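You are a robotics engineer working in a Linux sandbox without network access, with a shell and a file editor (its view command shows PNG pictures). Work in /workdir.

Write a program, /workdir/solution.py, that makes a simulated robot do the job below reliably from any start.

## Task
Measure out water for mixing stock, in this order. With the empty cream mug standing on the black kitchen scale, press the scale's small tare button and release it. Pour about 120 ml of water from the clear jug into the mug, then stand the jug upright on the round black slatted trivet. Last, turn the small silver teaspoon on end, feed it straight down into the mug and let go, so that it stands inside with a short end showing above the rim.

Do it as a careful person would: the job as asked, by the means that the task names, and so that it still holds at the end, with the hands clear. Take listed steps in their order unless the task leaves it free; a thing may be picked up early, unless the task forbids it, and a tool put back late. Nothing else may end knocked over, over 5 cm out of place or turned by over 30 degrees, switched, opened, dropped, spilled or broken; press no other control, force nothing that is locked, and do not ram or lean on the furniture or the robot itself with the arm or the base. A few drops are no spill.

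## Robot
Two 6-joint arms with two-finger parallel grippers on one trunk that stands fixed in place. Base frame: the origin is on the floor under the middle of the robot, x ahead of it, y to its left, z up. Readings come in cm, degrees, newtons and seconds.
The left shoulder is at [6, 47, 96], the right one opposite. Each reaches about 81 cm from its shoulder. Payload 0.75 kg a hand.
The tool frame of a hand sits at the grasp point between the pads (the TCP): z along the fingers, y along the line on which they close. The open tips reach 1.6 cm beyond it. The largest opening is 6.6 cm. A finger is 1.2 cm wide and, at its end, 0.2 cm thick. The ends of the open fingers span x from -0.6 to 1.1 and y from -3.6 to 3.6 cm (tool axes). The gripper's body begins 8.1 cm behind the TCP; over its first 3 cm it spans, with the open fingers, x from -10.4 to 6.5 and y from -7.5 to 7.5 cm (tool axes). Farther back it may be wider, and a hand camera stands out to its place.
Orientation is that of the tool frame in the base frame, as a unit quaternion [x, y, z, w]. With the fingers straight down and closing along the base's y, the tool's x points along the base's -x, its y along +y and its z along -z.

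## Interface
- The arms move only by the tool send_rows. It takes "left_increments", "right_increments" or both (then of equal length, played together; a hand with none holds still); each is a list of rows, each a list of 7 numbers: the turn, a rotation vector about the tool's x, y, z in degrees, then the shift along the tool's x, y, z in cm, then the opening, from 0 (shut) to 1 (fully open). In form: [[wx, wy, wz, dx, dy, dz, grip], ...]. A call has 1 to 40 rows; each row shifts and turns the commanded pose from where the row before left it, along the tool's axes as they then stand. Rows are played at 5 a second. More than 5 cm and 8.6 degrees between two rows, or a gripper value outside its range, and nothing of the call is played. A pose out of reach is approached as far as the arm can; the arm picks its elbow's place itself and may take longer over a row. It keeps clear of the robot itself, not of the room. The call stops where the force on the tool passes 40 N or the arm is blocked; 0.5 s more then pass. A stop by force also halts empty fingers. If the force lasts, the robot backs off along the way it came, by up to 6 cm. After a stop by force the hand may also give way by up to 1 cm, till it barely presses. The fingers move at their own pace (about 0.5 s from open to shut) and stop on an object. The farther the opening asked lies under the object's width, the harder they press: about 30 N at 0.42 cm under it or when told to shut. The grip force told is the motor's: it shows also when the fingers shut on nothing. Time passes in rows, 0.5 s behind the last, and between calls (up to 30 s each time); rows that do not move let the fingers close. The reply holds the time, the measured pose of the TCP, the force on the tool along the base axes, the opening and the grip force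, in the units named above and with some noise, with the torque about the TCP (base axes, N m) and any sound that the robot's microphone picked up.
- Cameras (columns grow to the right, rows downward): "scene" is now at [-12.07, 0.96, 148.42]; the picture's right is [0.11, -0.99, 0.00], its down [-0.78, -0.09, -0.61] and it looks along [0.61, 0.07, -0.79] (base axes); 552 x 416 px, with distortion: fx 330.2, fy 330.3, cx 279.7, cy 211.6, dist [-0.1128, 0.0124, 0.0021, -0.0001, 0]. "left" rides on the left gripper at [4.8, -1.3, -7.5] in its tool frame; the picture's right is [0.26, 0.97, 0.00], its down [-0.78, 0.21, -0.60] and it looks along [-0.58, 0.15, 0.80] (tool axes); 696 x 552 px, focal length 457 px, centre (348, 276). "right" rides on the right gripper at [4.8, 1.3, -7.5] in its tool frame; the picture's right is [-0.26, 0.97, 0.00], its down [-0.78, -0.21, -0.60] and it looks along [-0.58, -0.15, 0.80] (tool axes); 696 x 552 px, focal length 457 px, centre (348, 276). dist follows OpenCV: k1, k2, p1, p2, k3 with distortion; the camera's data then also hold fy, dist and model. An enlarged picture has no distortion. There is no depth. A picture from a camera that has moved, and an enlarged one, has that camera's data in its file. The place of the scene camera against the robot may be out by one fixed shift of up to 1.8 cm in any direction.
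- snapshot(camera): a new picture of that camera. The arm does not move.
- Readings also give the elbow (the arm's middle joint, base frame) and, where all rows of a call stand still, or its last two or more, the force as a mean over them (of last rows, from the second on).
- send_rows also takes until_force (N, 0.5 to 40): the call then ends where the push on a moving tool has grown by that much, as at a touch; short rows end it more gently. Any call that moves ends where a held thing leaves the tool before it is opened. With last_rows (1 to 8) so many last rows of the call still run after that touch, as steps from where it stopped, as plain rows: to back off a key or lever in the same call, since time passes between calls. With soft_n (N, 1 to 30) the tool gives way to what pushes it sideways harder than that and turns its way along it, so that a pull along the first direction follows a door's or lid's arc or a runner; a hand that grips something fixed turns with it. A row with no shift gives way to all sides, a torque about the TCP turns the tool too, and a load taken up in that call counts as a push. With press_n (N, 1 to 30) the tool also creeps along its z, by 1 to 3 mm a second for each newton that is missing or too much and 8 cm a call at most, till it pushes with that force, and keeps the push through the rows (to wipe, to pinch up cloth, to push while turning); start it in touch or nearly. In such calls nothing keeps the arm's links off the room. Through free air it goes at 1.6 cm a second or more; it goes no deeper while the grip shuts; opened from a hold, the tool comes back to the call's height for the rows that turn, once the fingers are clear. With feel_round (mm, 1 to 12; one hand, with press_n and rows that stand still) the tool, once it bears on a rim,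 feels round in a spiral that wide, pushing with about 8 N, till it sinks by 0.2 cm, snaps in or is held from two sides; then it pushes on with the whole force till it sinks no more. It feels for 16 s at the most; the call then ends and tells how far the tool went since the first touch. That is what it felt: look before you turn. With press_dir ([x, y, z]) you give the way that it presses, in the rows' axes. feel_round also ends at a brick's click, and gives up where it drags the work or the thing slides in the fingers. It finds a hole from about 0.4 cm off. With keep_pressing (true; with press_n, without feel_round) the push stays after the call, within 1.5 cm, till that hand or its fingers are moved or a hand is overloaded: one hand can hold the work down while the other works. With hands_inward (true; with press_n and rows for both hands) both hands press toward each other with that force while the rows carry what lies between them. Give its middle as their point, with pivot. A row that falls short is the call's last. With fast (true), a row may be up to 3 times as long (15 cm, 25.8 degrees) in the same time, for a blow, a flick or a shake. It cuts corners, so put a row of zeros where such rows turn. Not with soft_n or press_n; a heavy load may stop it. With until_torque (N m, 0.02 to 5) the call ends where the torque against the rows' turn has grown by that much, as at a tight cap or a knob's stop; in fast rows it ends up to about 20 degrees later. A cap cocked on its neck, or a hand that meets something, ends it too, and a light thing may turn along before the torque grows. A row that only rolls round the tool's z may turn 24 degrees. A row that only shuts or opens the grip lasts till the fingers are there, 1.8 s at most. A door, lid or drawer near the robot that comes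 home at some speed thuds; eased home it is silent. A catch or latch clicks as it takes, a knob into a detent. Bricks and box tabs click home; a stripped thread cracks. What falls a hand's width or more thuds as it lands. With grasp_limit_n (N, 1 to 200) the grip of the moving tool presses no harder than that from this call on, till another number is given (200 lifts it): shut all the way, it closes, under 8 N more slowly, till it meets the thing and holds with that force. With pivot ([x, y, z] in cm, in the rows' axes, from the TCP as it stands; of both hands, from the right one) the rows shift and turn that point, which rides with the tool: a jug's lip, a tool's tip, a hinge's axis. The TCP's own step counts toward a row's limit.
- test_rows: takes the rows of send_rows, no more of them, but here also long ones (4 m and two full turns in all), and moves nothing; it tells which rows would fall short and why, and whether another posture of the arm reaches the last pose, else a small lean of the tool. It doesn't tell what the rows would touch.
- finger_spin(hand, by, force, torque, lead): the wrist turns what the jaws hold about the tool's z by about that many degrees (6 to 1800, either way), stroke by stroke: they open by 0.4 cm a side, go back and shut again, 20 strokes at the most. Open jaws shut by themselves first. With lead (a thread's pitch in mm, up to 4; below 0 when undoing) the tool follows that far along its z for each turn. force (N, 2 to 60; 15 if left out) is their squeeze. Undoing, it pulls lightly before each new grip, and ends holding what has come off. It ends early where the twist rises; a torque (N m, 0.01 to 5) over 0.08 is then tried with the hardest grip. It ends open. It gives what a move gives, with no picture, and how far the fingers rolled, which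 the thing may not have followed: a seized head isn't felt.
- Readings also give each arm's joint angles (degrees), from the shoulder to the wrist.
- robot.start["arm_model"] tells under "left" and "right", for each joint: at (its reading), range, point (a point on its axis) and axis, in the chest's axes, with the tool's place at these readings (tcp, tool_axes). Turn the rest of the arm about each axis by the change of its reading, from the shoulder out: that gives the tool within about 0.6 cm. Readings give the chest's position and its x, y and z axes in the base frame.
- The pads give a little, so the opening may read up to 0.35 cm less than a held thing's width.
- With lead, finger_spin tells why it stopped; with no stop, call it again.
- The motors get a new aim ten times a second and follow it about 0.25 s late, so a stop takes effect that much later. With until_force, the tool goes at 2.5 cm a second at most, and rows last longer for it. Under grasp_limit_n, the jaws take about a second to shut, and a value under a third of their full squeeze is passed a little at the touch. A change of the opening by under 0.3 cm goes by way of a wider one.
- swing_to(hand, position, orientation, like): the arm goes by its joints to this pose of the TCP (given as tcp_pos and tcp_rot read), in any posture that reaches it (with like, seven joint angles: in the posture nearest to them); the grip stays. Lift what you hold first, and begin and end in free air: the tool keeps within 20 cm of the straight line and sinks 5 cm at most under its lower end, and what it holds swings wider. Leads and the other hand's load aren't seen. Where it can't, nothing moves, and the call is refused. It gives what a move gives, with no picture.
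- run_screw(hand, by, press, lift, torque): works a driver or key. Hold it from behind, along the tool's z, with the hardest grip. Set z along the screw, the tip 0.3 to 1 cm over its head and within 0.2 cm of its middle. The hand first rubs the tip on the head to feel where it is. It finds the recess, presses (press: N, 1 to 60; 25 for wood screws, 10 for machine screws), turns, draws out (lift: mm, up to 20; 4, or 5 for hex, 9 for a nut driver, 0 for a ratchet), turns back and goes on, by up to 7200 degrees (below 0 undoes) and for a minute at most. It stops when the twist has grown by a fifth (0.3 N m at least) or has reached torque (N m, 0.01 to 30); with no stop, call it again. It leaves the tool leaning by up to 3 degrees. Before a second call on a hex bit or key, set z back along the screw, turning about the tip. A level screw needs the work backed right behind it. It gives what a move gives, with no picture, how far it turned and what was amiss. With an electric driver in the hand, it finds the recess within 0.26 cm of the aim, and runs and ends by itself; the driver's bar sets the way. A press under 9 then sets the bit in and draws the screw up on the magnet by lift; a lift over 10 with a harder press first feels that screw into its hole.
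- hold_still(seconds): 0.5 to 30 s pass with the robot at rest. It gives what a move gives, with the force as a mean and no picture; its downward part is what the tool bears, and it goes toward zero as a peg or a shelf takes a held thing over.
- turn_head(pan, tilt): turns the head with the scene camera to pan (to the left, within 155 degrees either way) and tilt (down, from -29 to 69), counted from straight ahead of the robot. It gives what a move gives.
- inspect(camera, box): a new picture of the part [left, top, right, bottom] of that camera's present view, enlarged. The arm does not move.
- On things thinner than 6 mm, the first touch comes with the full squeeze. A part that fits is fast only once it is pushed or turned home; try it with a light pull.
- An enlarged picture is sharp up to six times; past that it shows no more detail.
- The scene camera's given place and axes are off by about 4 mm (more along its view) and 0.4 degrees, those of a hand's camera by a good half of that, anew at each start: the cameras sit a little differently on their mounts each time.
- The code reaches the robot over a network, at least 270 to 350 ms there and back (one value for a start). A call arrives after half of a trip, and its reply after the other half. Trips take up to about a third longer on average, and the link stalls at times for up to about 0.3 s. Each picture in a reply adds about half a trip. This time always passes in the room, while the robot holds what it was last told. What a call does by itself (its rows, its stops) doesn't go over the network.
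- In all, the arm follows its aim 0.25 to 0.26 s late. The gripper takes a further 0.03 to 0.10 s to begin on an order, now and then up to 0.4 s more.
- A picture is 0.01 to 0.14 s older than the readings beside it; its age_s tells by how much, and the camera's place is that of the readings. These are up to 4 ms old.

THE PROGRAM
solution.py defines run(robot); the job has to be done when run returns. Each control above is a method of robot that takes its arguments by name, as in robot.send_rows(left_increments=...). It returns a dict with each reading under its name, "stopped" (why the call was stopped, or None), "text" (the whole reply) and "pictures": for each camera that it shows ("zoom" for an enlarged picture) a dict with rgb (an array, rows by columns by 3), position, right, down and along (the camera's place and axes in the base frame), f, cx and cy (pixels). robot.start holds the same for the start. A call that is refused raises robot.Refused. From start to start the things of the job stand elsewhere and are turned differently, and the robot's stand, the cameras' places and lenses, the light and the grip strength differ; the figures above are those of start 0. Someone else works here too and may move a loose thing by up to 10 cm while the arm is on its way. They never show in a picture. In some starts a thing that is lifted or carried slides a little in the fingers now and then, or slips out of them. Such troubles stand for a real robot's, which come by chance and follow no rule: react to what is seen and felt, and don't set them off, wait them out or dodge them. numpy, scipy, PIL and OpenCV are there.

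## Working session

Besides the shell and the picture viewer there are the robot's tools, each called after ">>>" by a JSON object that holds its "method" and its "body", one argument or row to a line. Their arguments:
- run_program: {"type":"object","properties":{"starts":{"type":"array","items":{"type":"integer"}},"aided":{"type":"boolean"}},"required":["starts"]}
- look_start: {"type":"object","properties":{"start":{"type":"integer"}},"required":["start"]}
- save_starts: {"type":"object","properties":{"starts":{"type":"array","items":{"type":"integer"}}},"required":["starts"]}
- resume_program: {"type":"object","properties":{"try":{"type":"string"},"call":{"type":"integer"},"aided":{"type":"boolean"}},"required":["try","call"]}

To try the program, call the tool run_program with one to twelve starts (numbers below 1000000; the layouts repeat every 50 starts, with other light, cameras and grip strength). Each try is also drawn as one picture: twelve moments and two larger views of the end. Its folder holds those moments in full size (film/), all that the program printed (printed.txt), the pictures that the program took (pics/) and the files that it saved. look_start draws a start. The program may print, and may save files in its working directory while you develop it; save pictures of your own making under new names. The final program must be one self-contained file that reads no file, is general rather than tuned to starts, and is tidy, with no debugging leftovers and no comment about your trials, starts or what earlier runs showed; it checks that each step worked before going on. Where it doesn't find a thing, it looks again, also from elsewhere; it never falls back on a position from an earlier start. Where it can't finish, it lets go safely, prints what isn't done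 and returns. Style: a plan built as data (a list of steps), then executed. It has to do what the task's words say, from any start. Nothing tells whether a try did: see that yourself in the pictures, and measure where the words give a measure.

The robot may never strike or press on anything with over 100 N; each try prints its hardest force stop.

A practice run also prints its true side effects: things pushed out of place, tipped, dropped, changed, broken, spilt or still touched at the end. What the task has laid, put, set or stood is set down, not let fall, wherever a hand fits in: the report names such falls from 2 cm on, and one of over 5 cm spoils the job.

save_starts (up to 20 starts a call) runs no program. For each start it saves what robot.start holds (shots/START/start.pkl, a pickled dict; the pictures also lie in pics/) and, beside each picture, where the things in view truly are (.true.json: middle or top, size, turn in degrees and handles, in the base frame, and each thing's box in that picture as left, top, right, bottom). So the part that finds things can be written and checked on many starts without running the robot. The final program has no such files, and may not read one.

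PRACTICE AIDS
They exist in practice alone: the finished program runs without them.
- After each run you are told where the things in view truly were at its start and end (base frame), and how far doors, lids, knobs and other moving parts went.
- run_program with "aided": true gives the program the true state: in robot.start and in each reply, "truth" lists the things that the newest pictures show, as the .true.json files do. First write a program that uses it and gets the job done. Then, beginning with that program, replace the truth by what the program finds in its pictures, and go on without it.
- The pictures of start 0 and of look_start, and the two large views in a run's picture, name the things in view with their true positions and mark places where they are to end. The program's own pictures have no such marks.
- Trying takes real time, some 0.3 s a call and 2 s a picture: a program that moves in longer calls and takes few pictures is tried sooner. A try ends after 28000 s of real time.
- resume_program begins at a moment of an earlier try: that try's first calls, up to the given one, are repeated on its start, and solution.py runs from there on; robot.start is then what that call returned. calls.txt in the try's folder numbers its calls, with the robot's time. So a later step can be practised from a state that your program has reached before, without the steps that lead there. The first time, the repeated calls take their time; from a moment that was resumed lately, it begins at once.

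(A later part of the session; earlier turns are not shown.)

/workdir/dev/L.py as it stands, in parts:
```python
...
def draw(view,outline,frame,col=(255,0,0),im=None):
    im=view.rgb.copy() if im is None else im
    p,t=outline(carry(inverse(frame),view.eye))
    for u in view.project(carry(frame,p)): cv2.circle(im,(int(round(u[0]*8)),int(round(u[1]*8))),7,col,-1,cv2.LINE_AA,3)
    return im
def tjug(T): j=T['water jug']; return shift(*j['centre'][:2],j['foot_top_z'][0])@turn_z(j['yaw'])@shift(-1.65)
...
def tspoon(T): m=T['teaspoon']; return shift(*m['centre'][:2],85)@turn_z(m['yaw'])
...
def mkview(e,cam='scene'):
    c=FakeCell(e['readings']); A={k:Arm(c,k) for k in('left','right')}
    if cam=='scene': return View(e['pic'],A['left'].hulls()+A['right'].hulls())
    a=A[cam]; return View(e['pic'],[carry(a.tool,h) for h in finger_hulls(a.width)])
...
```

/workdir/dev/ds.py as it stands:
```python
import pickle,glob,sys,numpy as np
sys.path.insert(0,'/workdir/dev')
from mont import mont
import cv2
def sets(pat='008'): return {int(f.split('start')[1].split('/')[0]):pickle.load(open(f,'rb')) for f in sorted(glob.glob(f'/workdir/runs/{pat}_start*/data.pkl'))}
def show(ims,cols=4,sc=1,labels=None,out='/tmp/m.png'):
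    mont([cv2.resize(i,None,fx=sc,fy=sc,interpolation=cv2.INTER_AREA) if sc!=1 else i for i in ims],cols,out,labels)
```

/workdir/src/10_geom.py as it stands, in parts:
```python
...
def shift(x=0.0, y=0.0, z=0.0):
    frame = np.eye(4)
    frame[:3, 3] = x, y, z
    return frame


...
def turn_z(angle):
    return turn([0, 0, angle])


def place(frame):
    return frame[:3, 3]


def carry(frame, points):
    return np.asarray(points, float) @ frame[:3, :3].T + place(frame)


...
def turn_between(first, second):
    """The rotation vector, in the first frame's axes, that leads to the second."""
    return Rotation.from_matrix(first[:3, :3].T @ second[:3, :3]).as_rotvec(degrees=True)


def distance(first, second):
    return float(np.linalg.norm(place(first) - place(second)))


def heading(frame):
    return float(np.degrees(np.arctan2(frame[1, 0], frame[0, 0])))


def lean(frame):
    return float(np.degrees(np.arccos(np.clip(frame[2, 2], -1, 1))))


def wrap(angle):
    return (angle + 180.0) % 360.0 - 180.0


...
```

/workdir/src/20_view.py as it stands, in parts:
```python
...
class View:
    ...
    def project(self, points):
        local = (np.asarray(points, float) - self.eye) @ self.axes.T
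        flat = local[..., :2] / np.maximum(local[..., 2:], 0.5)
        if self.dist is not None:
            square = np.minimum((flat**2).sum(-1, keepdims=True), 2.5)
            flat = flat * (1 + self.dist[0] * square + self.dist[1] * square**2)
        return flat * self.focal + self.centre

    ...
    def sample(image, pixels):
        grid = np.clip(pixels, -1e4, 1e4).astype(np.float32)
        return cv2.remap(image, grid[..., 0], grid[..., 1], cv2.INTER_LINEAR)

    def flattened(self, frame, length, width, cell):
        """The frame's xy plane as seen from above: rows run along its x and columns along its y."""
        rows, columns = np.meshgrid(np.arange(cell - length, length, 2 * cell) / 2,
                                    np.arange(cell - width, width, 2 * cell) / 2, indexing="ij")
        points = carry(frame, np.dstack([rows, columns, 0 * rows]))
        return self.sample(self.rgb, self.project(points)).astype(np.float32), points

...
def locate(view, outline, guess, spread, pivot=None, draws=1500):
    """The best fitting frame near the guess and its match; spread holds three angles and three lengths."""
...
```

View /tmp/m.png

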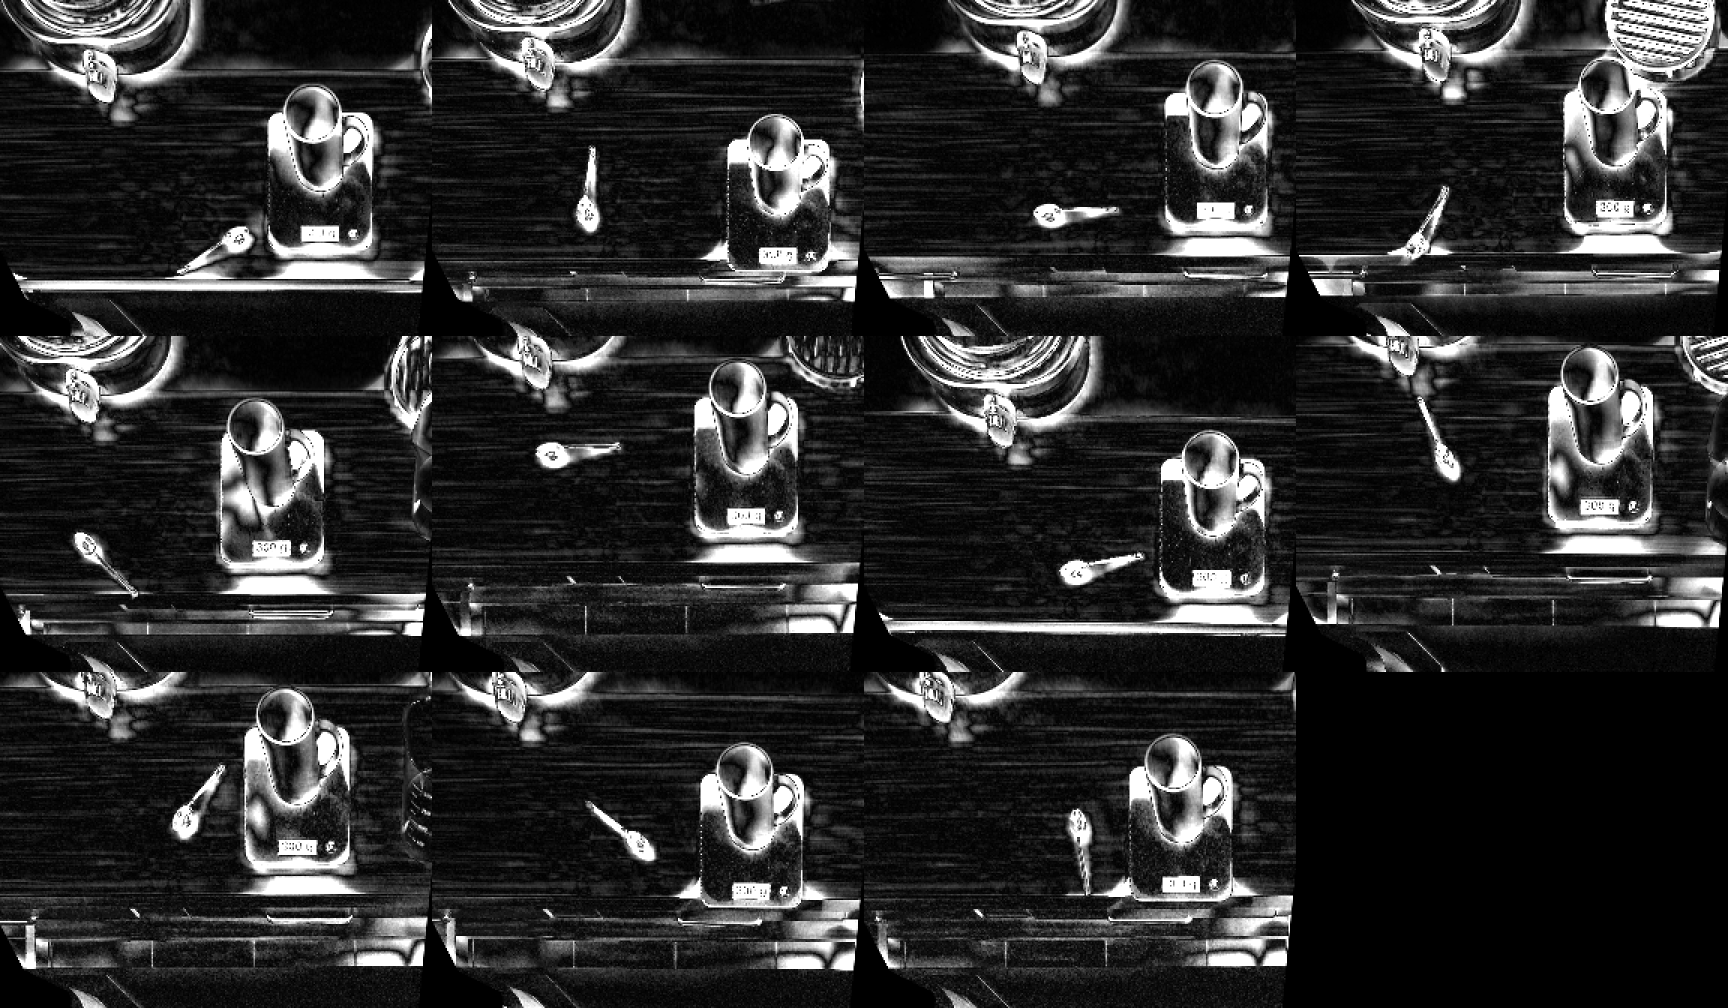

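```bash
cd /workdir && cat > /tmp/a.py <<'E'
exec(open('/workdir/dev/L.py').read())
D=sets()
def spoon_scores(view, cell=0.25):
    picture, points = view.flattened(shift(38, 24, TABLE + 0.8), 56, 72, cell)
    ground = cv2.medianBlur(picture.astype(np.uint8), 29).astype(np.float32)
    odd = np.minimum(np.linalg.norm(picture - ground, axis=2) / (np.linalg.norm(ground, axis=2) + 60) / 0.25, 1)
    grey=picture.mean(2)
    dark = np.clip(2.5-3.5*grey/np.percentile(grey,75),0,1)
    bare=((1-odd)*(1-dark)).astype(np.float32)
    odd = (odd*view.sample(view.open_part, view.project(points))).astype(np.float32)
    rows, columns = np.mgrid[-9:9.01:cell, -9:9.01:cell]
    yaws = np.arange(0, 360, 7.5); scores=[]
    for yaw in np.radians(yaws):
        along, aside = rows * np.cos(yaw) + columns * np.sin(yaw), np.abs(columns * np.cos(yaw) - rows * np.sin(yaw))
        gap = aside - np.interp(along, SPOON_SHAPE[:, 0], SPOON_SHAPE[:, 1]) + np.maximum(np.abs(along) - 7, 0)
        m=lambda im,part: cv2.filter2D(im,-1,(part/part.sum()).astype(np.float32))
        inside=gap<0.15
        scores.append(m(odd,inside&(along<2))*m(odd,inside&(along>=2))*m(bare,(gap>1.0)&(gap<2.2))**2)
    scores=np.array(scores)
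    return scores.max(0),yaws[scores.argmax(0)],points,bare
ims=[]
for key in ('scene','tileL'):
    t0=time.time(); res=[]
    for s,d in D.items():
        v=mkview(d[key]); v.eye=v.eye-[0,0,1.3]; T=tspoon(d[key]['T'])
        sc,yw,P,odd=spoon_scores(v); c=[]
        if key=='tileL': ims.append(np.dstack([odd[::-1,::-1]*255]*3).astype(np.uint8))
        for _ in range(4):
            i=np.unravel_index(sc.argmax(),sc.shape); F=shift(*P[i][:2],85)@turn_z(yw[i]); c.append((sc[i],F)); sc=np.where(np.linalg.norm(P-P[i],axis=2)<5,-1,sc)
        good=[i for i,(q,F) in enumerate(c) if distance(F,T)<3]
        bad=[q for q,F in c if distance(F,T)>=3]
        res.append(f"{good[0]}:{c[good[0]][0]:.2f}/{bad[0]:.2f}({wrap(heading(c[good[0]][1])-heading(T)):.0f})" if good else f'X{s}')
    print(key,' '.join(res),f'{(time.time()-t0)/len(D):.1f}s')
ims=[]
for key,cam,sp in (('spoon','scene',[0,0,4,1,1,0]),('spoon10','left',[2,2,4,1,1,0.6]),('spoon4','left',[2,2,4,.7,.7,0.6])):
    res=[]
    for s,d in D.items():
        v=mkview(d[key],cam); T=tspoon(d[key]['T'])
        if cam=='scene': v.eye=v.eye-[0,0,1.3]
        F,m=locate(v,spoon_outline,T,sp); res.append(f"{s}:{m:.2f} {place(F)-place(T)} {wrap(heading(F)-heading(T)):.0f} {lean(F):.0f}")
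        if len(ims)%4<4 and s in(1,5,8,20): ims.append(cv2.resize(draw(v,spoon_outline,F),(552,417)))
    print(key,' | '.join(res))
show(ims,4,0.85)
E
python3 /tmp/a.py
```

```text
scene 0:0.26/0.20(1) 0:0.48/0.20(4) 0:0.45/0.15(2) 1:0.18/0.18(-6) 3:0.17/0.21(0) 0:0.24/0.21(-0) 0:0.55/0.19(-1) 0:0.57/0.22(-2) 0:0.36/0.23(-4) 0:0.50/0.19(2) 0:0.30/0.22(2) 0.6s
tileL 0:0.30/0.22(1) 0:0.58/0.21(-4) 0:0.59/0.18(2) 0:0.27/0.19(-6) 0:0.27/0.23(0) 0:0.50/0.24(-0) 0:0.57/0.21(-1) 0:0.62/0.24(-2) 0:0.42/0.22(4) 0:0.65/0.21(2) 0:0.38/0.23(2) 0.6s
spoon 1:0.76 [0.89 0.31 0.  ] 0 0 | 10:0.74 [-1.13 -0.12  0.  ] -0 0 | 11:0.67 [-0.33 -0.11  0.  ] 0 0 | 14:0.80 [-0.02 -0.56  0.  ] 1 0 | 20:0.71 [-0.57 -1.19  0.  ] 0 0 | 26:0.72 [-0.43  0.18  0.  ] 1 0 | 29:0.69 [-0.25  0.08  0.  ] -1 0 | 38:0.65 [ 1.51 -0.27  0.  ] -1 0 | 5:0.72 [0.51 0.63 0.  ] 0 0 | 7:0.67 [-0.18 -0.55  0.  ] -0 0 | 8:0.60 [ 0.17 -0.04  0.  ] 1 0
spoon10 1:0.64 [-0.49  0.89 -0.57] 4 0 | 10:0.77 [-0.04 -0.4  -0.24] 2 0 | 11:0.64 [1.01 0.06 0.03] -3 1 | 14:0.67 [-0.35 -0.62 -0.12] 1 0 | 20:0.71 [-0.41 -0.49 -0.41] 1 0 | 26:0.64 [0.03 0.32 0.21] 0 1 | 29:0.72 [-0.26 -0.33 -0.23] 1 1 | 38:0.67 [0.1  0.05 0.08] -0 1 | 5:0.66 [ 0.4   0.4  -0.01] -0 0 | 7:0.67 [-0.45  0.52  0.03] 0 1 | 8:0.64 [-0.8  -0.64 -0.21] 5 1
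spoon4 1:0.59 [ 0.12  0.71 -0.79] 4 1 | 10:0.78 [ 0.15 -0.17 -0.25] 2 0 | 11:0.70 [ 0.62  0.12 -0.26] -4 2 | 14:0.32 [ 0.01 -0.3   0.1 ] 0 0 | 20:0.70 [-0.27 -0.02 -0.55] 1 1 | 26:0.72 [0.1  0.24 0.13] -0 2 | 29:0.79 [-0.21 -0.16 -0.34] 1 1 | 38:0.38 [ 0.2   0.09 -0.01] -1 0 | 5:0.81 [ 0.15  0.43 -0.23] 1 0 | 7:0.63 [-0.2  0.3 -0.1] -0 1 | 8:0.60 [-0.45 -0.09 -0.21] 5 1
```

View /tmp/m.png

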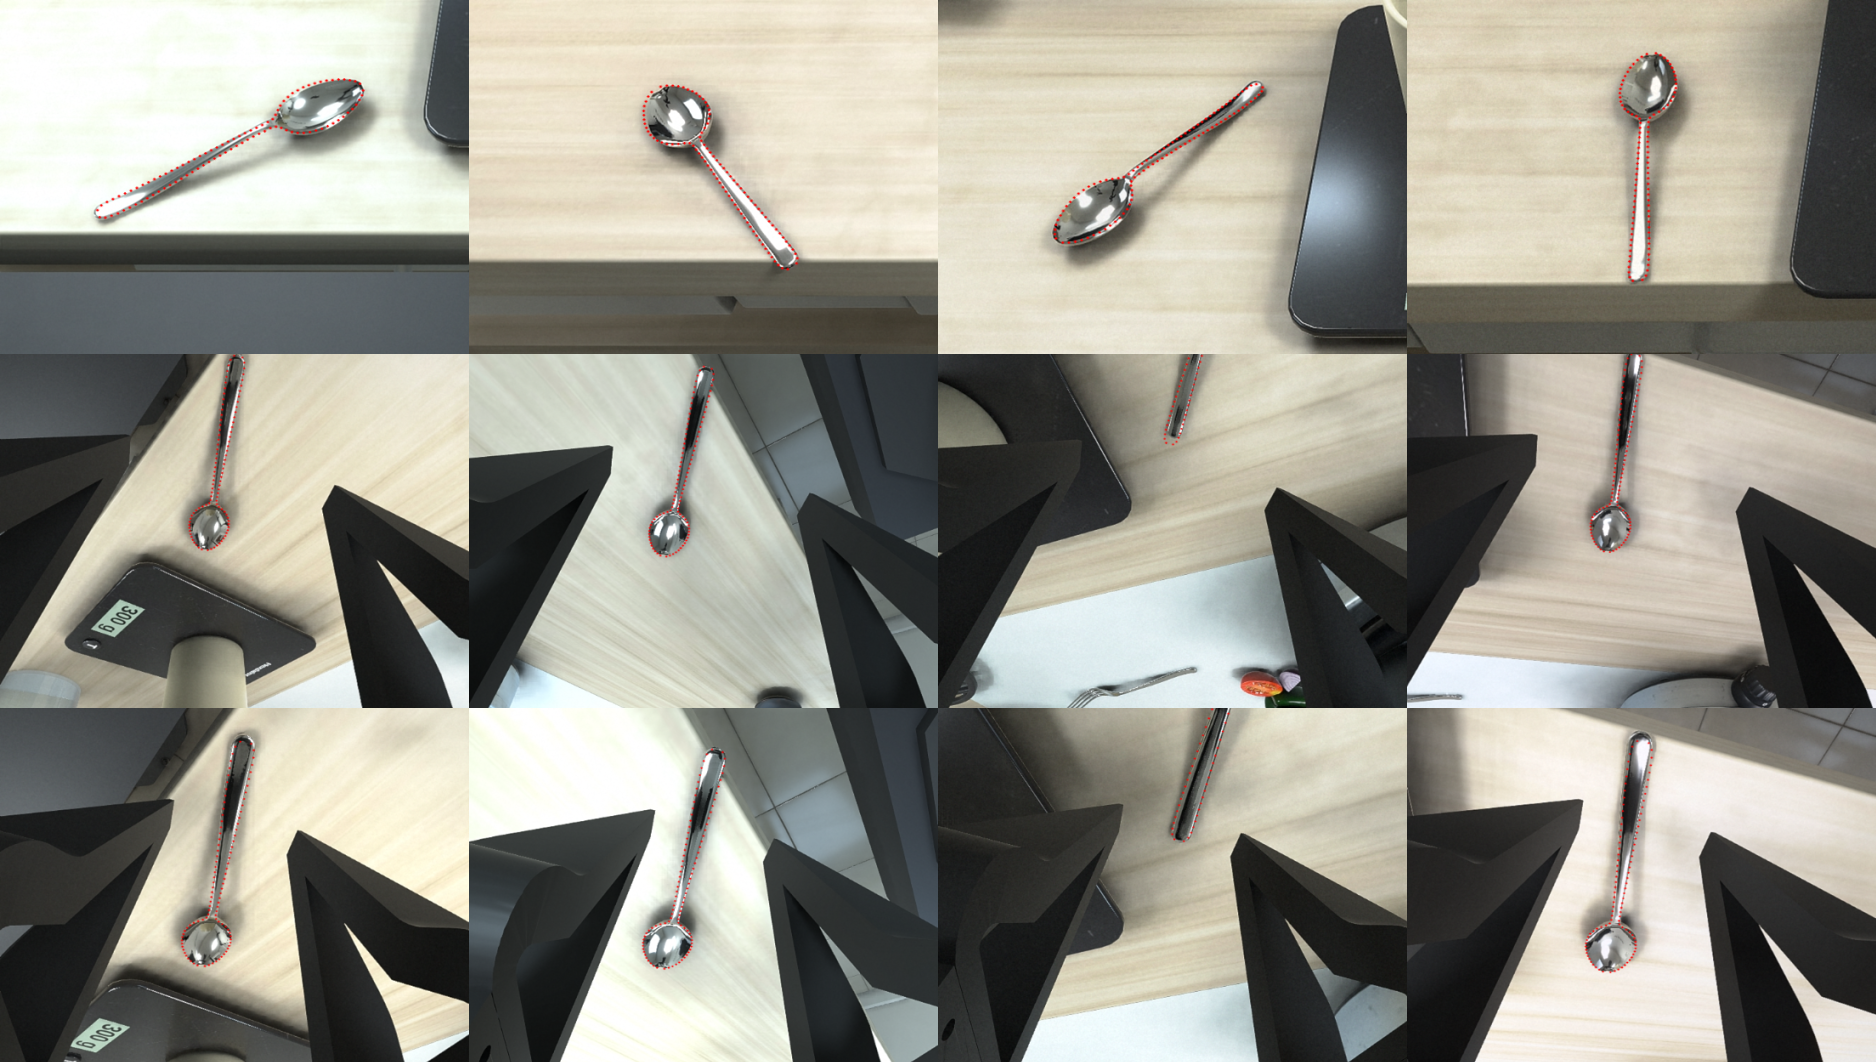

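```bash
cd /workdir && cat > /tmp/a.py <<'E'
exec(open('/workdir/dev/L.py').read())
D=sets()
ims=[]
for key,cam,sp,ol,tf,piv in (('pinch6','right',[2,2,4,.8,.8,0.6],jug_outline,tjug,[8.8,0,13]),('side11','right',[2,2,3,.7,.7,0.6],jug_outline,tjug,[9.6,0,9]),('side7','right',[2,2,3,.7,.7,0.6],jug_outline,tjug,[9.6,0,9]),
     ('button7','left',[2,2,3,1,1,0.7],panel_outline,tscale,place(BUTTON)),('button2','left',[2,2,3,.7,.7,0.6],panel_outline,tscale,place(BUTTON)),('trivet','scene',[0,0,0,1,1,0],trivet_outline,ttriv,[0,0,0])):
    res=[];n=0
    for s,d in D.items():
        if key not in d: continue
        v=mkview(d[key],cam); T=tf(d[key]['T'])
        if cam=='scene': v.eye=v.eye-[0,0,1.3]
        F,m=locate(v,ol,T,sp,carry(T,piv)); res.append(f"{s}:{m:.2f} {carry(F,piv)-carry(T,piv)} {turn_between(T,F).round(0)}")
        n+=1
        if n<=(4 if key in('pinch6',) else 2 if key!='trivet' else 0) or (key=='trivet' and n<0): ims.append(cv2.resize(draw(v,ol,F),(696,552)))
    print(key,'\n   '.join(res))
show(ims,4,0.7)
E
python3 /tmp/a.py
```

```text
pinch6 1:0.71 [ 0.01 -0.37  0.51] [-1. -1. -0.]
   10:0.75 [-0.11 -0.7   0.04] [-2. -3.  2.]
   11:0.48 [-0.32  0.35  0.49] [ 2.  1. -2.]
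   14:0.70 [-0.01  0.69  0.36] [-2. -1. -4.]
   20:0.70 [ 0.11 -0.68  0.65] [-2. -2. -2.]
   26:0.79 [ 0.38 -0.64  0.41] [-1. -1.  5.]
   29:0.57 [-0.47 -0.03  0.21] [ 4. -3. -8.]
   38:0.77 [ 0.3  -0.66 -0.03] [-1. -2.  1.]
   5:0.76 [-0.17  0.47  0.63] [ 0.  2. -1.]
   7:0.75 [ 0.26 -0.32  0.74] [ 0.  0. -4.]
   8:0.75 [ 0.38 -0.27  0.15] [ 2. -2. -0.]
side11 1:0.53 [ 0.54 -0.33  0.44] [1. 0. 1.]
   10:0.49 [ 0.36 -0.63  0.83] [ 1. -2.  1.]
   20:0.49 [ 0.76 -0.49  0.95] [-0.  1. -0.]
   29:0.12 [-0.13 -1.77 -0.39] [-0. -2. -1.]
   38:0.56 [0.5  0.26 0.26] [-1. -2.  0.]
   5:0.41 [-0.72  0.61 -0.14] [-0.  0.  2.]
   8:0.48 [0.34 1.57 0.79] [-0.  0.  1.]
side7 1:0.58 [ 0.6  -0.29  0.55] [-1. -0.  1.]
   10:0.43 [ 0.82 -0.53  0.74] [-0. -2. -1.]
   20:0.55 [ 0.83 -0.32  1.  ] [-1.  1. -0.]
   29:0.14 [-0.86 -1.38 -0.61] [-1. -0.  1.]
   38:0.53 [0.58 0.42 0.29] [-1. -2.  1.]
   5:0.40 [-0.48  0.19 -0.7 ] [ 0. -1.  2.]
   8:0.43 [0.13 1.46 0.68] [-0.  1.  2.]
button7 1:0.70 [ 0.05  1.36 -0.6 ] [2. 2. 5.]
   10:0.62 [-0.18  0.25 -0.11] [-1.  1.  2.]
   11:0.61 [ 0.22 -0.86  0.3 ] [ 1. -3. -3.]
   14:0.63 [-0.23  0.12 -0.13] [-0.  2.  2.]
   20:0.80 [-0.57  0.27 -0.22] [-1.  1.  1.]
   26:0.59 [0.02 0.22 0.01] [ 2. -1.  0.]
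   29:0.75 [-0.32 -0.36  0.03] [-1.  1.  2.]
   38:0.78 [-0.22  0.52 -0.13] [2. 0. 1.]
   5:0.66 [ 0.77  0.96 -0.4 ] [ 2. -0.  1.]
   7:0.70 [1.23 1.5  0.04] [ 3. -1.  1.]
   8:0.83 [-1.3  -0.41 -0.02] [-3.  3.  4.]
button2 1:0.71 [ 0.18  1.3  -0.41] [1. 2. 4.]
   10:0.75 [-0.08  0.35 -0.15] [-1.  0.  2.]
   11:0.70 [-0.06 -0.94  0.35] [ 1. -3. -3.]
   14:0.78 [-0.09  0.15 -0.03] [-0.  1.  2.]
   20:0.79 [-0.37  0.39 -0.22] [-1.  1.  1.]
   26:0.79 [-0.    0.14  0.  ] [ 2. -2.  0.]
   29:0.77 [-0.26 -0.28  0.1 ] [-1.  0.  2.]
   38:0.75 [-0.15  0.46 -0.1 ] [1. 0. 1.]
   5:0.70 [ 0.56  0.81 -0.11] [ 1.  0. -0.]
   7:0.81 [0.97 1.15 0.37] [ 1.  1. -1.]
   8:0.74 [-1.09 -0.1  -0.02] [-3.  2.  5.]
trivet 1:0.51 [ 1.6  -0.13  0.  ] [0. 0. 0.]
   10:0.64 [-1.26  0.49  0.  ] [0. 0. 0.]
   11:0.72 [-0.21  0.25  0.  ] [0. 0. 0.]
   14:0.89 [ 0.36 -0.25  0.  ] [0. 0. 0.]
   20:0.71 [-0.53 -1.13  0.  ] [0. 0. 0.]
   26:0.76 [0.38 0.23 0.  ] [0. 0. 0.]
   29:0.72 [-0.35 -0.8   0.  ] [0. 0. 0.]
   38:0.57 [ 1.78 -1.01  0.  ] [0. 0. 0.]
   5:0.52 [ 1.32 -0.13  0.  ] [0. 0. 0.]
   7:0.61 [-0.53 -0.29  0.  ] [0. 0. 0.]
   8:0.70 [0.63 0.23 0.  ] [0. 0. 0.]
```

View /tmp/m.png

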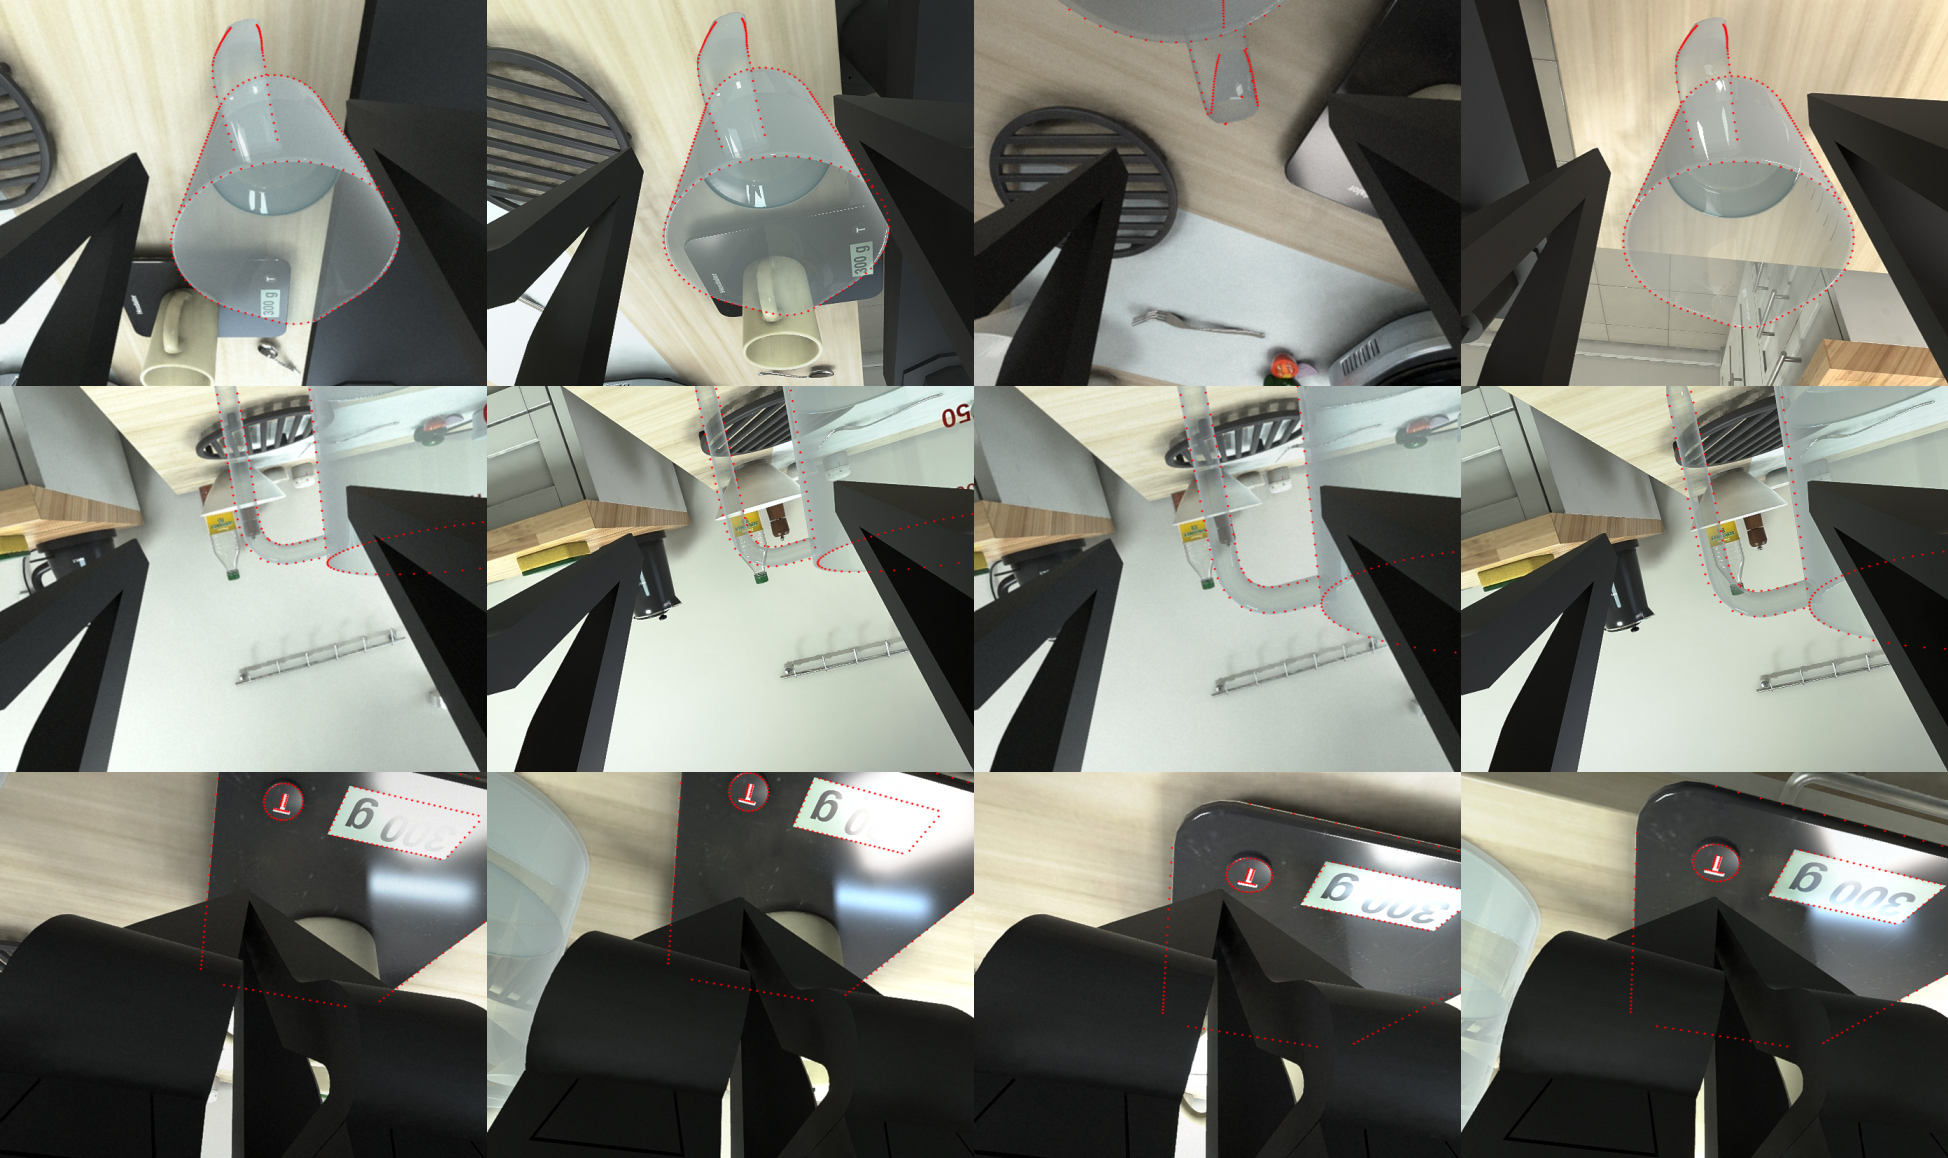

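```bash
cd /workdir && cat > /tmp/a.py <<'E'
exec(open('/workdir/dev/L.py').read())
D=sets()
ims=[]
for s in (29,5,8):
  d=D[s]
  for key in ('side11','side7'):
    v=mkview(d[key],'right'); T=tjug(d[key]['T']); piv=[9.6,0,9]
    print(s,d[key]['T']['water jug']['centre'],d[key]['T']['water jug']['yaw'],d['scene']['T']['water jug']['centre'])
    F,m=locate(v,jug_outline,T,[2,2,4,1,1,0.7],carry(T,piv),draws=4000); print(f"{s}:{m:.2f} {carry(F,piv)-carry(T,piv)} {turn_between(T,F).round(0)}")
    ims.append(draw(v,jug_outline,F))
show(ims,3,0.9)
E
python3 /tmp/a.py
```

```text
29 [26.6, -19.1, 92.2] -106.0 [26.6, -19.1, 92.2]
29:0.31 [0.01 2.58 1.2 ] [ 0. -1.  3.]
29 [26.6, -19.1, 92.2] -106.0 [26.6, -19.1, 92.2]
29:0.26 [0.12 2.35 0.9 ] [ 0. -2.  4.]
5 [38.4, -13.2, 92.2] -122.0 [38.4, -13.2, 92.2]
5:0.42 [-0.81  0.68 -0.16] [-0.  1.  2.]
5 [38.4, -13.2, 92.2] -122.0 [38.4, -13.2, 92.2]
5:0.45 [-0.58  0.26 -0.75] [ 0. -0.  3.]
8 [37.0, -21.6, 92.2] -112.0 [37.0, -21.6, 92.2]
8:0.48 [0.38 1.55 0.81] [-0.  0.  2.]
8 [37.0, -21.6, 92.2] -112.0 [37.0, -21.6, 92.2]
8:0.44 [0.16 1.45 0.69] [-0.  1.  2.]
```

View /tmp/m.png

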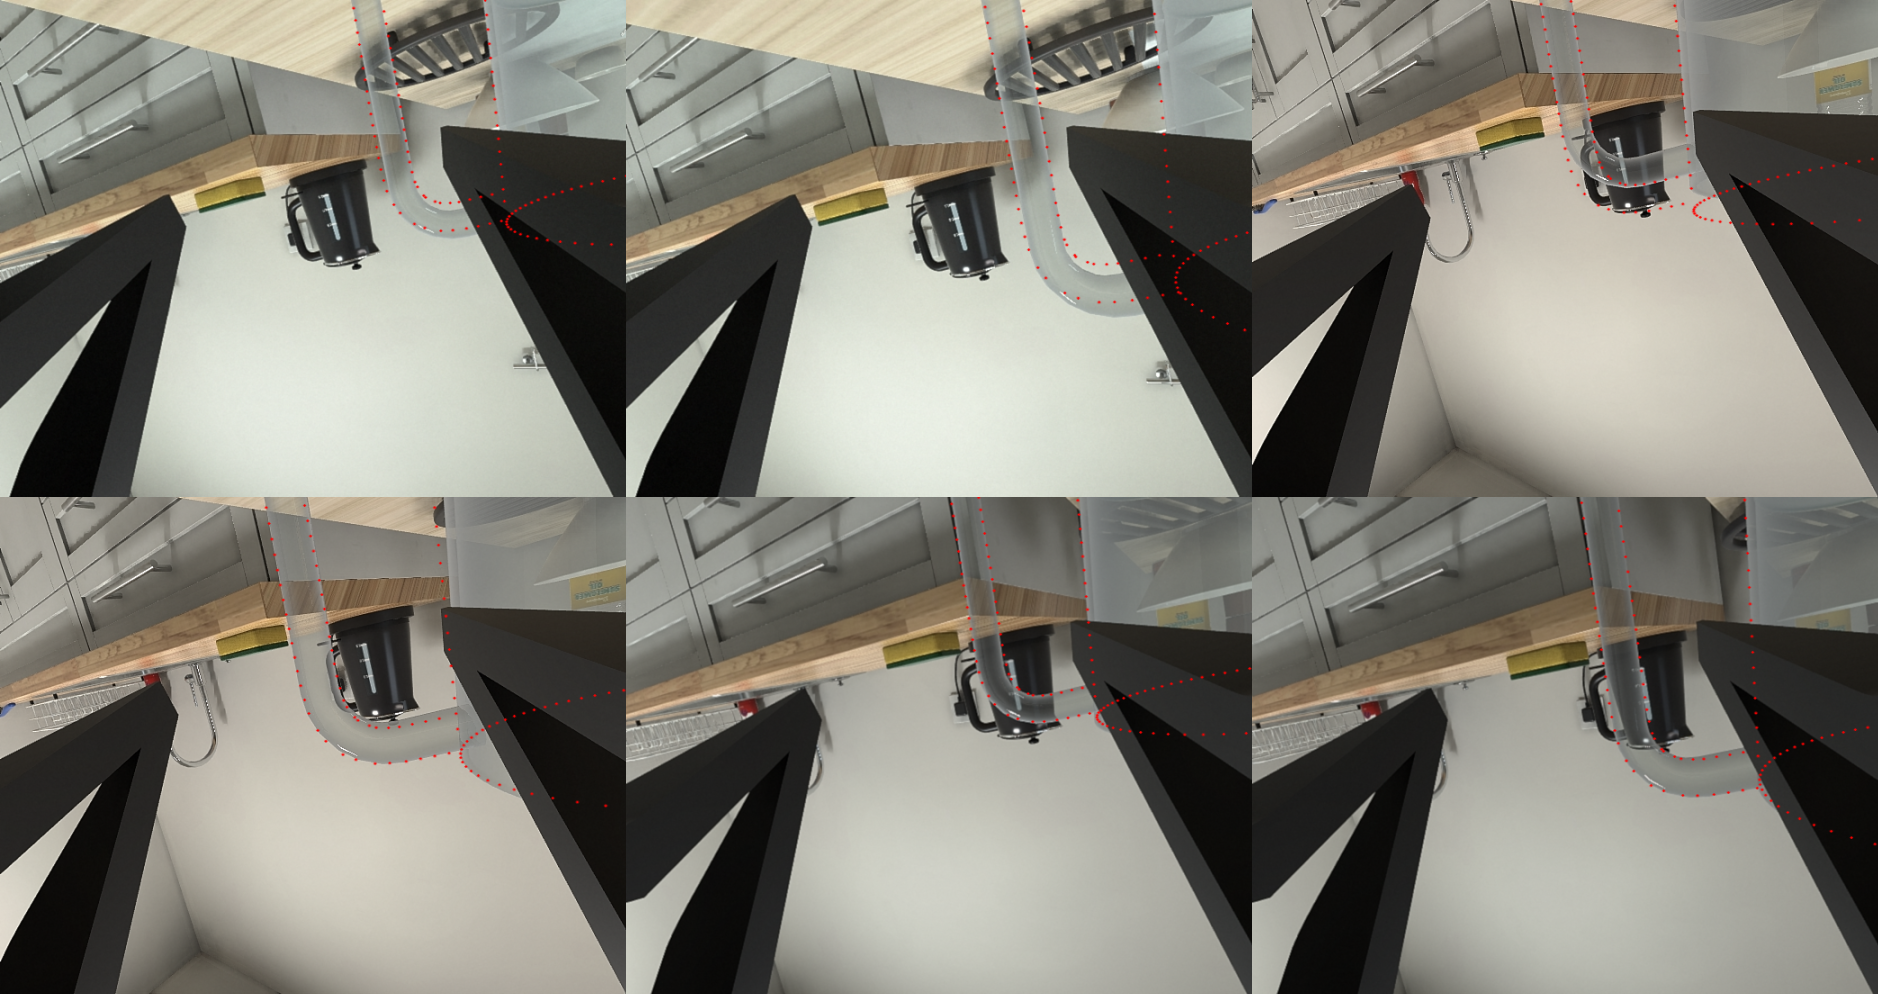

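```bash
cd /workdir && ls runs/007_start9 runs/007_start9/pics | head -40; sed -n 1,70p runs/007_start9/calls.txt | cut -c1-150; cut -c1-220 runs/007_start9/printed.txt | sed -n 1,60p; cat runs/007_start9/pics/046*.json
```

```text
runs/007_start9:
calls.txt
film
film.png
pics
printed.txt
solution.py

runs/007_start9/pics:
000_left.json
000_left.png
000_right.json
000_right.png
000_scene.json
000_scene.png
006_right.json
006_right.png
007_scene.json
007_scene.png
008_zoom.json
008_zoom.png
011_right.json
011_right.png
012_zoom.json
012_zoom.png
016_right.json
016_right.png
017_scene.json
017_scene.png
018_zoom.json
018_zoom.png
020_scene.json
020_scene.png
021_right.json
021_right.png
022_zoom.json
022_zoom.png
024_scene.json
024_scene.png
026_scene.json
1 2.5 s send_rows
2 5.6 s swing_to
3 7.2 s send_rows
4 8.3 s send_rows
5 8.7 s snapshot
6 9.2 s snapshot
7 9.7 s inspect
8 11.2 s send_rows
9 12.2 s send_rows
10 12.5 s snapshot
11 13.0 s inspect
12 15.0 s send_rows
13 16.0 s send_rows
14 16.4 s snapshot
15 16.8 s snapshot
16 17.3 s inspect
17 19.1 s send_rows
18 19.4 s snapshot
19 20.0 s snapshot
20 20.4 s inspect
21 22.6 s send_rows
22 22.9 s snapshot
23 26.3 s send_rows
24 26.6 s snapshot
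25 27.1 s inspect
26 32.2 s hold_still
27 32.5 s snapshot
28 33.0 s snapshot
29 36.9 s send_rows
30 37.2 s snapshot
31 43.2 s send_rows
32 43.5 s snapshot
33 44.1 s inspect
34 45.7 s send_rows
35 46.0 s inspect
36 46.5 s snapshot
37 47.0 s inspect
38 47.6 s inspect
39 48.9 s send_rows
40 49.3 s inspect
41 49.8 s snapshot
42 50.3 s inspect
43 50.9 s inspect
44 52.2 s send_rows
45 52.6 s inspect
46 53.1 s snapshot
47 53.6 s inspect
48 54.1 s inspect
49 55.3 s send_rows
50 55.6 s inspect
51 56.2 s snapshot
52 56.7 s inspect
53 57.2 s inspect
54 58.4 s send_rows
55 58.7 s inspect
56 59.3 s snapshot
57 59.8 s inspect
58 60.2 s inspect
59 61.5 s send_rows
60 61.8 s inspect
61 62.4 s snapshot
62 62.9 s inspect
63 63.4 s inspect
64 64.7 s send_rows
65 65.0 s inspect
66 65.5 s snapshot
67 66.0 s inspect
68 66.5 s inspect
69 67.7 s send_rows
70 68.0 s inspect
  go left 2.5 [ 30.33  39.99 116.74] err [ 0.33 -0.01 -0.26] [-0.11  0.8   0.  ] F [12.5, -4.3, 11.2] [0.1, 0.06, 0.08] w 6.6 0.0 q [15.8, -16.1, 0.0, 86.2, 0.4, 110.7, 15.8]
[ 74.56 -34.96 146.   -76.59  66.41 104.96]
time_s: 5.6
left_tcp_pos: [30.31, 40.14, 116.68]
left_tcp_rot: [-0.001, 1.0, -0.002, -0.008]
left_ft_force: [10.6, -4.6, 8.9]
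left_moment: [0.1, 0.08, 0.01]
left_width: 6.6
left_grip_force: 0.1
left_joint angles: [15.5, -16.2, 0.0, 86.4, 0.4, 110.7, 15.7]
left_elbow: [3.4, 47.68, 126.52]
right_tcp_pos: [29.03, -30.81, 105.94]
right_tcp_rot: [-0.02, 0.823, 0.004, 0.567]
right_ft_force: [2.8, 12.2, 1.8]
right_moment: [-0.14, -0.01, -0.47]
right_width: 6.6
right_grip_force: 0.1
right_joint angles: [74.3, -33.6, 0.0, 145.6, -75.8, 66.8, 104.8]
right_elbow: [2.89, -58.2, 124.3]
chest position: [0.01, -0.0, 95.99]
chest axes: [[1.0, 0.0, 0.0], [0.0, 1.0, 0.0], [0.0, 0.0, 1.0]]
head pan, tilt: [-0.9, 39.8]
  go right 7.2 [ 28.94 -30.89  97.03] err [-0.01 -0.01  0.64] [ 1.39 -0.59  0.62] F [-1.1, 0.1, 7.1] [-0.01, -0.03, -0.21] w 6.6 0.0 q [74.3, -19.5, 0.0, 158.4, -91.5, 62.5, 137.3]
  go right 8.3 [ 28.95 -30.98  96.14] err [ 0.   -0.1  -0.25] [-0.33 -0.12  0.27] F [3.5, -4.7, 4.7] [0.04, 0.26, 0.36] w 6.6 0.0 q [74.4, -17.0, 0.0, 158.5, -91.5, 62.9, 138.2]
  go right 11.2 [ 32.41 -30.85  94.85] err [-0.29 -0.16 -0.18] [-0.64  0.03 -0.09] F [-6.7, -7.8, 2.7] [-0.08, -0.22, -0.3] w 4.01 0.1 q [63.3, -10.7, 0.0, 156.6, -103.1, 57.1, 143.9]
  go right 12.2 [ 32.77 -30.74  94.94] err [ 0.07 -0.05 -0.09] [-0.22 -0.06 -0.08] F [-8.7, -6.7, 2.9] [-0.06, -0.28, -0.35] w 4.01 0.2 q [62.3, -10.5, 0.0, 156.1, -103.9, 56.5, 144.0]
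  go right 15.0 [ 37.31 -30.36  93.53] err [-0.08  0.08  0.21] [ 0.63  0.31 -0.31] F [-9.8, -7.0, 4.1] [0.04, -0.26, -0.23] w 3.98 0.1 q [51.2, -2.3, 0.0, 151.5, -117.0, 51.8, 151.5]
  go right 16.0 [ 37.46 -30.31  93.34] err [0.07 0.13 0.02] [0.21 0.21 0.09] F [-7.8, -6.3, 6.1] [0.18, 0.02, 0.07] w 3.98 0.0 q [50.8, -1.7, 0.0, 151.4, -118.2, 51.8, 151.9]
JUG in {'centre': [36.0, -22.1, 92.2], 'size': [17.3, 12.0, 14.5], 'yaw': -80.0, 'tilt': 0, 'foot_top_z': [85.0, 99.5], 'handles': [[37.4, -30.0, 93.0]]}
  grip 0.92 30.0 None
JUG gripped {'centre': [36.2, -22.4, 92.2], 'size': [17.3, 12.0, 14.5], 'yaw': -81.0, 'tilt': 0, 'foot_top_z': [85.0, 99.5], 'handles': [[37.5, -30.3, 93.0]]}
  go right 22.6 [ 37.22 -30.65  94.68] err [-0.17 -0.21 -1.64] [-2.82  1.62  0.37] F [-0.3, 0.6, -17.6] [-0.25, -0.09, 0.12] w 0.92 30.1 q [50.9, -6.3, 0.0, 150.7, -112.1, 48.6, 141.5]
JUG lift3 {'centre': [36.4, -22.9, 92.8], 'size': [17.3, 12.0, 14.5], 'yaw': -85.0, 'tilt': 5, 'foot_top_z': [84.8, 100.8], 'handles': [[37.1, -30.8, 94.2]]}
  go right 26.3 [ 37.33 -30.67 100.04] err [-0.06 -0.23 -0.28] [-0.83  0.18 -0.22] F [0.0, 5.1, -18.1] [-0.63, -0.33, -0.27] w 0.95 30.0 q [50.8, -16.6, 0.0, 147.0, -101.4, 45.5, 126.4]
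JUG lift7 {'centre': [37.2, -22.8, 97.9], 'size': [17.3, 12.0, 14.5], 'yaw': -89.0, 'tilt': 8, 'foot_top_z': [89.2, 106.6], 'handles': [[37.2, -30.7, 99.6]]}
JUG wait {'centre': [37.2, -22.7, 98.2], 'size': [17.3, 12.0, 14.5], 'yaw': -89.0, 'tilt': 8, 'foot_top_z': [89.5, 106.8], 'handles': [[37.3, -30.6, 99.8]]}
JUG  {'centre': [37.2, -22.7, 98.2], 'size': [17.3, 12.0, 14.5], 'yaw': -89.0, 'tilt': 8, 'foot_top_z': [89.5, 106.9], 'handles': [[37.3, -30.6, 99.8]]}
  inhand [9.79 0.03 8.16] [-0.08  7.52  1.89]
  go right 36.9 [ 44.54 -12.11 100.7 ] err [ 0.25 -0.48  1.74] [ 0.37 -1.56 -0.56] F [-8.3, -12.0, -2.9] [-0.57, -0.24, -0.4] w 0.95 30.1 q [56.4, 11.5, 0.0, 113.6, -103.1, 41.1, 131.0]
JUG  {'centre': [43.2, -4.1, 99.8], 'size': [17.3, 12.0, 14.5], 'yaw': -81.0, 'tilt': 6, 'foot_top_z': [91.7, 107.8], 'handles': [[44.5, -12.0, 100.3]]}
  inhand [9.63 0.07 8.99] [1.37 1.6  2.51]
  go right 43.2 [ 43.93  -9.32 107.36] err [-0.01  0.06 -0.08] [1.12 0.87 0.41] F [-6.5, -17.3, -7.4] [-0.15, -0.01, 0.47] w 0.95 30.0 q [63.5, 15.7, 0.0, 94.2, -81.9, 60.0, 62.6]
JUG  {'centre': [43.0, -4.3, 100.8], 'size': [17.3, 12.0, 14.5], 'yaw': -79.0, 'tilt': 45, 'foot_top_z': [89.2, 112.5], 'handles': [[43.9, -9.4, 107.0]]}
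  inhand [ 9.9  -0.04  8.28] [0.58 5.87 2.46]
  go right 45.7 [ 43.81  -9.05 107.57] err [0.04 0.03 0.06] [ 0.02  0.04 -0.14] F [-7.5, -18.0, -7.4] [-0.08, 0.02, 0.41] w 0.95 30.0 q [64.2, 17.0, 0.0, 92.3, -81.4, 62.5, 59.5]
JUG 48.0 {'centre': [43.0, -4.3, 100.8], 'size': [17.3, 12.0, 14.5], 'yaw': -80.0, 'tilt': 48, 'foot_top_z': [89.1, 112.4], 'handles': [[43.8, -9.1, 107.2]]}
  go right 48.9 [ 43.72  -8.78 107.86] err [-0.01  0.07 -0.06] [ 0.24  0.05 -0.2 ] F [-6.0, -17.1, -6.8] [-0.04, 0.07, 0.36] w 0.95 29.8 q [64.6, 17.5, 0.0, 91.0, -81.1, 63.7, 57.6]
JUG 49.5 {'centre': [43.0, -4.2, 101.0], 'size': [17.3, 12.0, 14.5], 'yaw': -80.0, 'tilt': 49, 'foot_top_z': [89.3, 112.6], 'handles': [[43.7, -8.9, 107.5]]}
  go right 52.2 [ 43.71  -8.62 108.31] err [ 0.03 -0.   -0.02] [-0.02 -0.02 -0.17] F [-6.4, -17.2, -6.7] [-0.02, 0.03, 0.43] w 0.95 29.4 q [64.8, 17.8, 0.0, 89.9, -81.0, 64.4, 55.3]
JUG 51.0 {'centre': [43.0, -4.2, 101.3], 'size': [17.3, 12.0, 14.5], 'yaw': -80.0, 'tilt': 51, 'foot_top_z': [89.6, 112.9], 'handles': [[43.7, -8.7, 108.0]]}
  go right 55.3 [ 43.58  -8.39 108.6 ] err [-0.06 -0.02 -0.14] [-0.19  0.16  0.37] F [-6.5, -16.5, -7.8] [0.01, 0.17, 0.37] w 0.95 30.1 q [65.1, 17.9, 0.0, 89.4, -80.9, 64.7, 53.2]
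JUG 52.5 {'centre': [42.8, -4.2, 101.5], 'size': [17.3, 12.0, 14.5], 'yaw': -79.0, 'tilt': 53, 'foot_top_z': [89.9, 113.1], 'handles': [[43.6, -8.5, 108.3]]}
  go right 58.4 [ 43.62  -8.12 109.28] err [ 0.02 -0.01  0.14] [-0.1   0.   -0.05] F [-6.8, -17.6, -8.1] [-0.14, -0.12, 0.46] w 0.95 30.1 q [65.4, 18.4, 0.0, 87.5, -80.7, 66.0, 50.8]
JUG 54.0 {'centre': [42.9, -4.1, 102.0], 'size': [17.3, 12.0, 14.5], 'yaw': -80.0, 'tilt': 54, 'foot_top_z': [90.4, 113.6], 'handles': [[43.6, -8.2, 108.9]]}
  go right 61.5 [ 43.53  -7.81 109.52] err [-0.02  0.04 -0.01] [ 0.2   0.05 -0.05] F [-6.9, -18.2, -7.9] [-0.1, 0.03, 0.47] w 0.95 29.7 q [65.7, 19.0, 0.0, 86.3, -80.7, 66.8, 49.2]
JUG 55.5 {'centre': [42.9, -3.9, 102.2], 'size': [17.3, 12.0, 14.5], 'yaw': -80.0, 'tilt': 55, 'foot_top_z': [90.6, 113.8], 'handles': [[43.5, -7.9, 109.2]]}
  go right 64.7 [ 43.46  -7.56 109.9 ] err [-0.04  0.01 -0.01] [-0.23 -0.1  -0.04] F [-5.9, -17.6, -8.1] [-0.05, 0.02, 0.39] w 0.95 29.6 q [66.1, 19.6, 0.0, 85.1, -80.7, 67.7, 46.8]
JUG 57.0 {'centre': [42.9, -3.9, 102.5], 'size': [17.3, 12.0, 14.5], 'yaw': -80.0, 'tilt': 57, 'foot_top_z': [90.9, 114.0], 'handles': [[43.5, -7.7, 109.6]]}
  go right 67.7 [ 43.53  -7.29 110.26] err [ 0.08 -0.01 -0.03] [ 0.25 -0.13 -0.02] F [-5.5, -18.4, -8.0] [-0.02, 0.05, 0.41] w 0.95 30.2 q [66.2, 20.1, 0.0, 83.8, -80.6, 68.3, 45.1]
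JUG 58.5 {'centre': [42.9, -3.8, 102.8], 'size': [17.3, 12.0, 14.5], 'yaw': -80.0, 'tilt': 58, 'foot_top_z': [91.3, 114.3], 'handles': [[43.5, -7.4, 110.0]]}
{"position": [-10.69, -0.15, 150.43], "right": [-0.015, -0.9999, 0.0], "down": [-0.6398, 0.0096, -0.7685], "along": [0.7684, -0.0115, -0.6399], "f": 1056.8, "cx": 323.2, "cy": 136.5, "age_s": 0.052}
```

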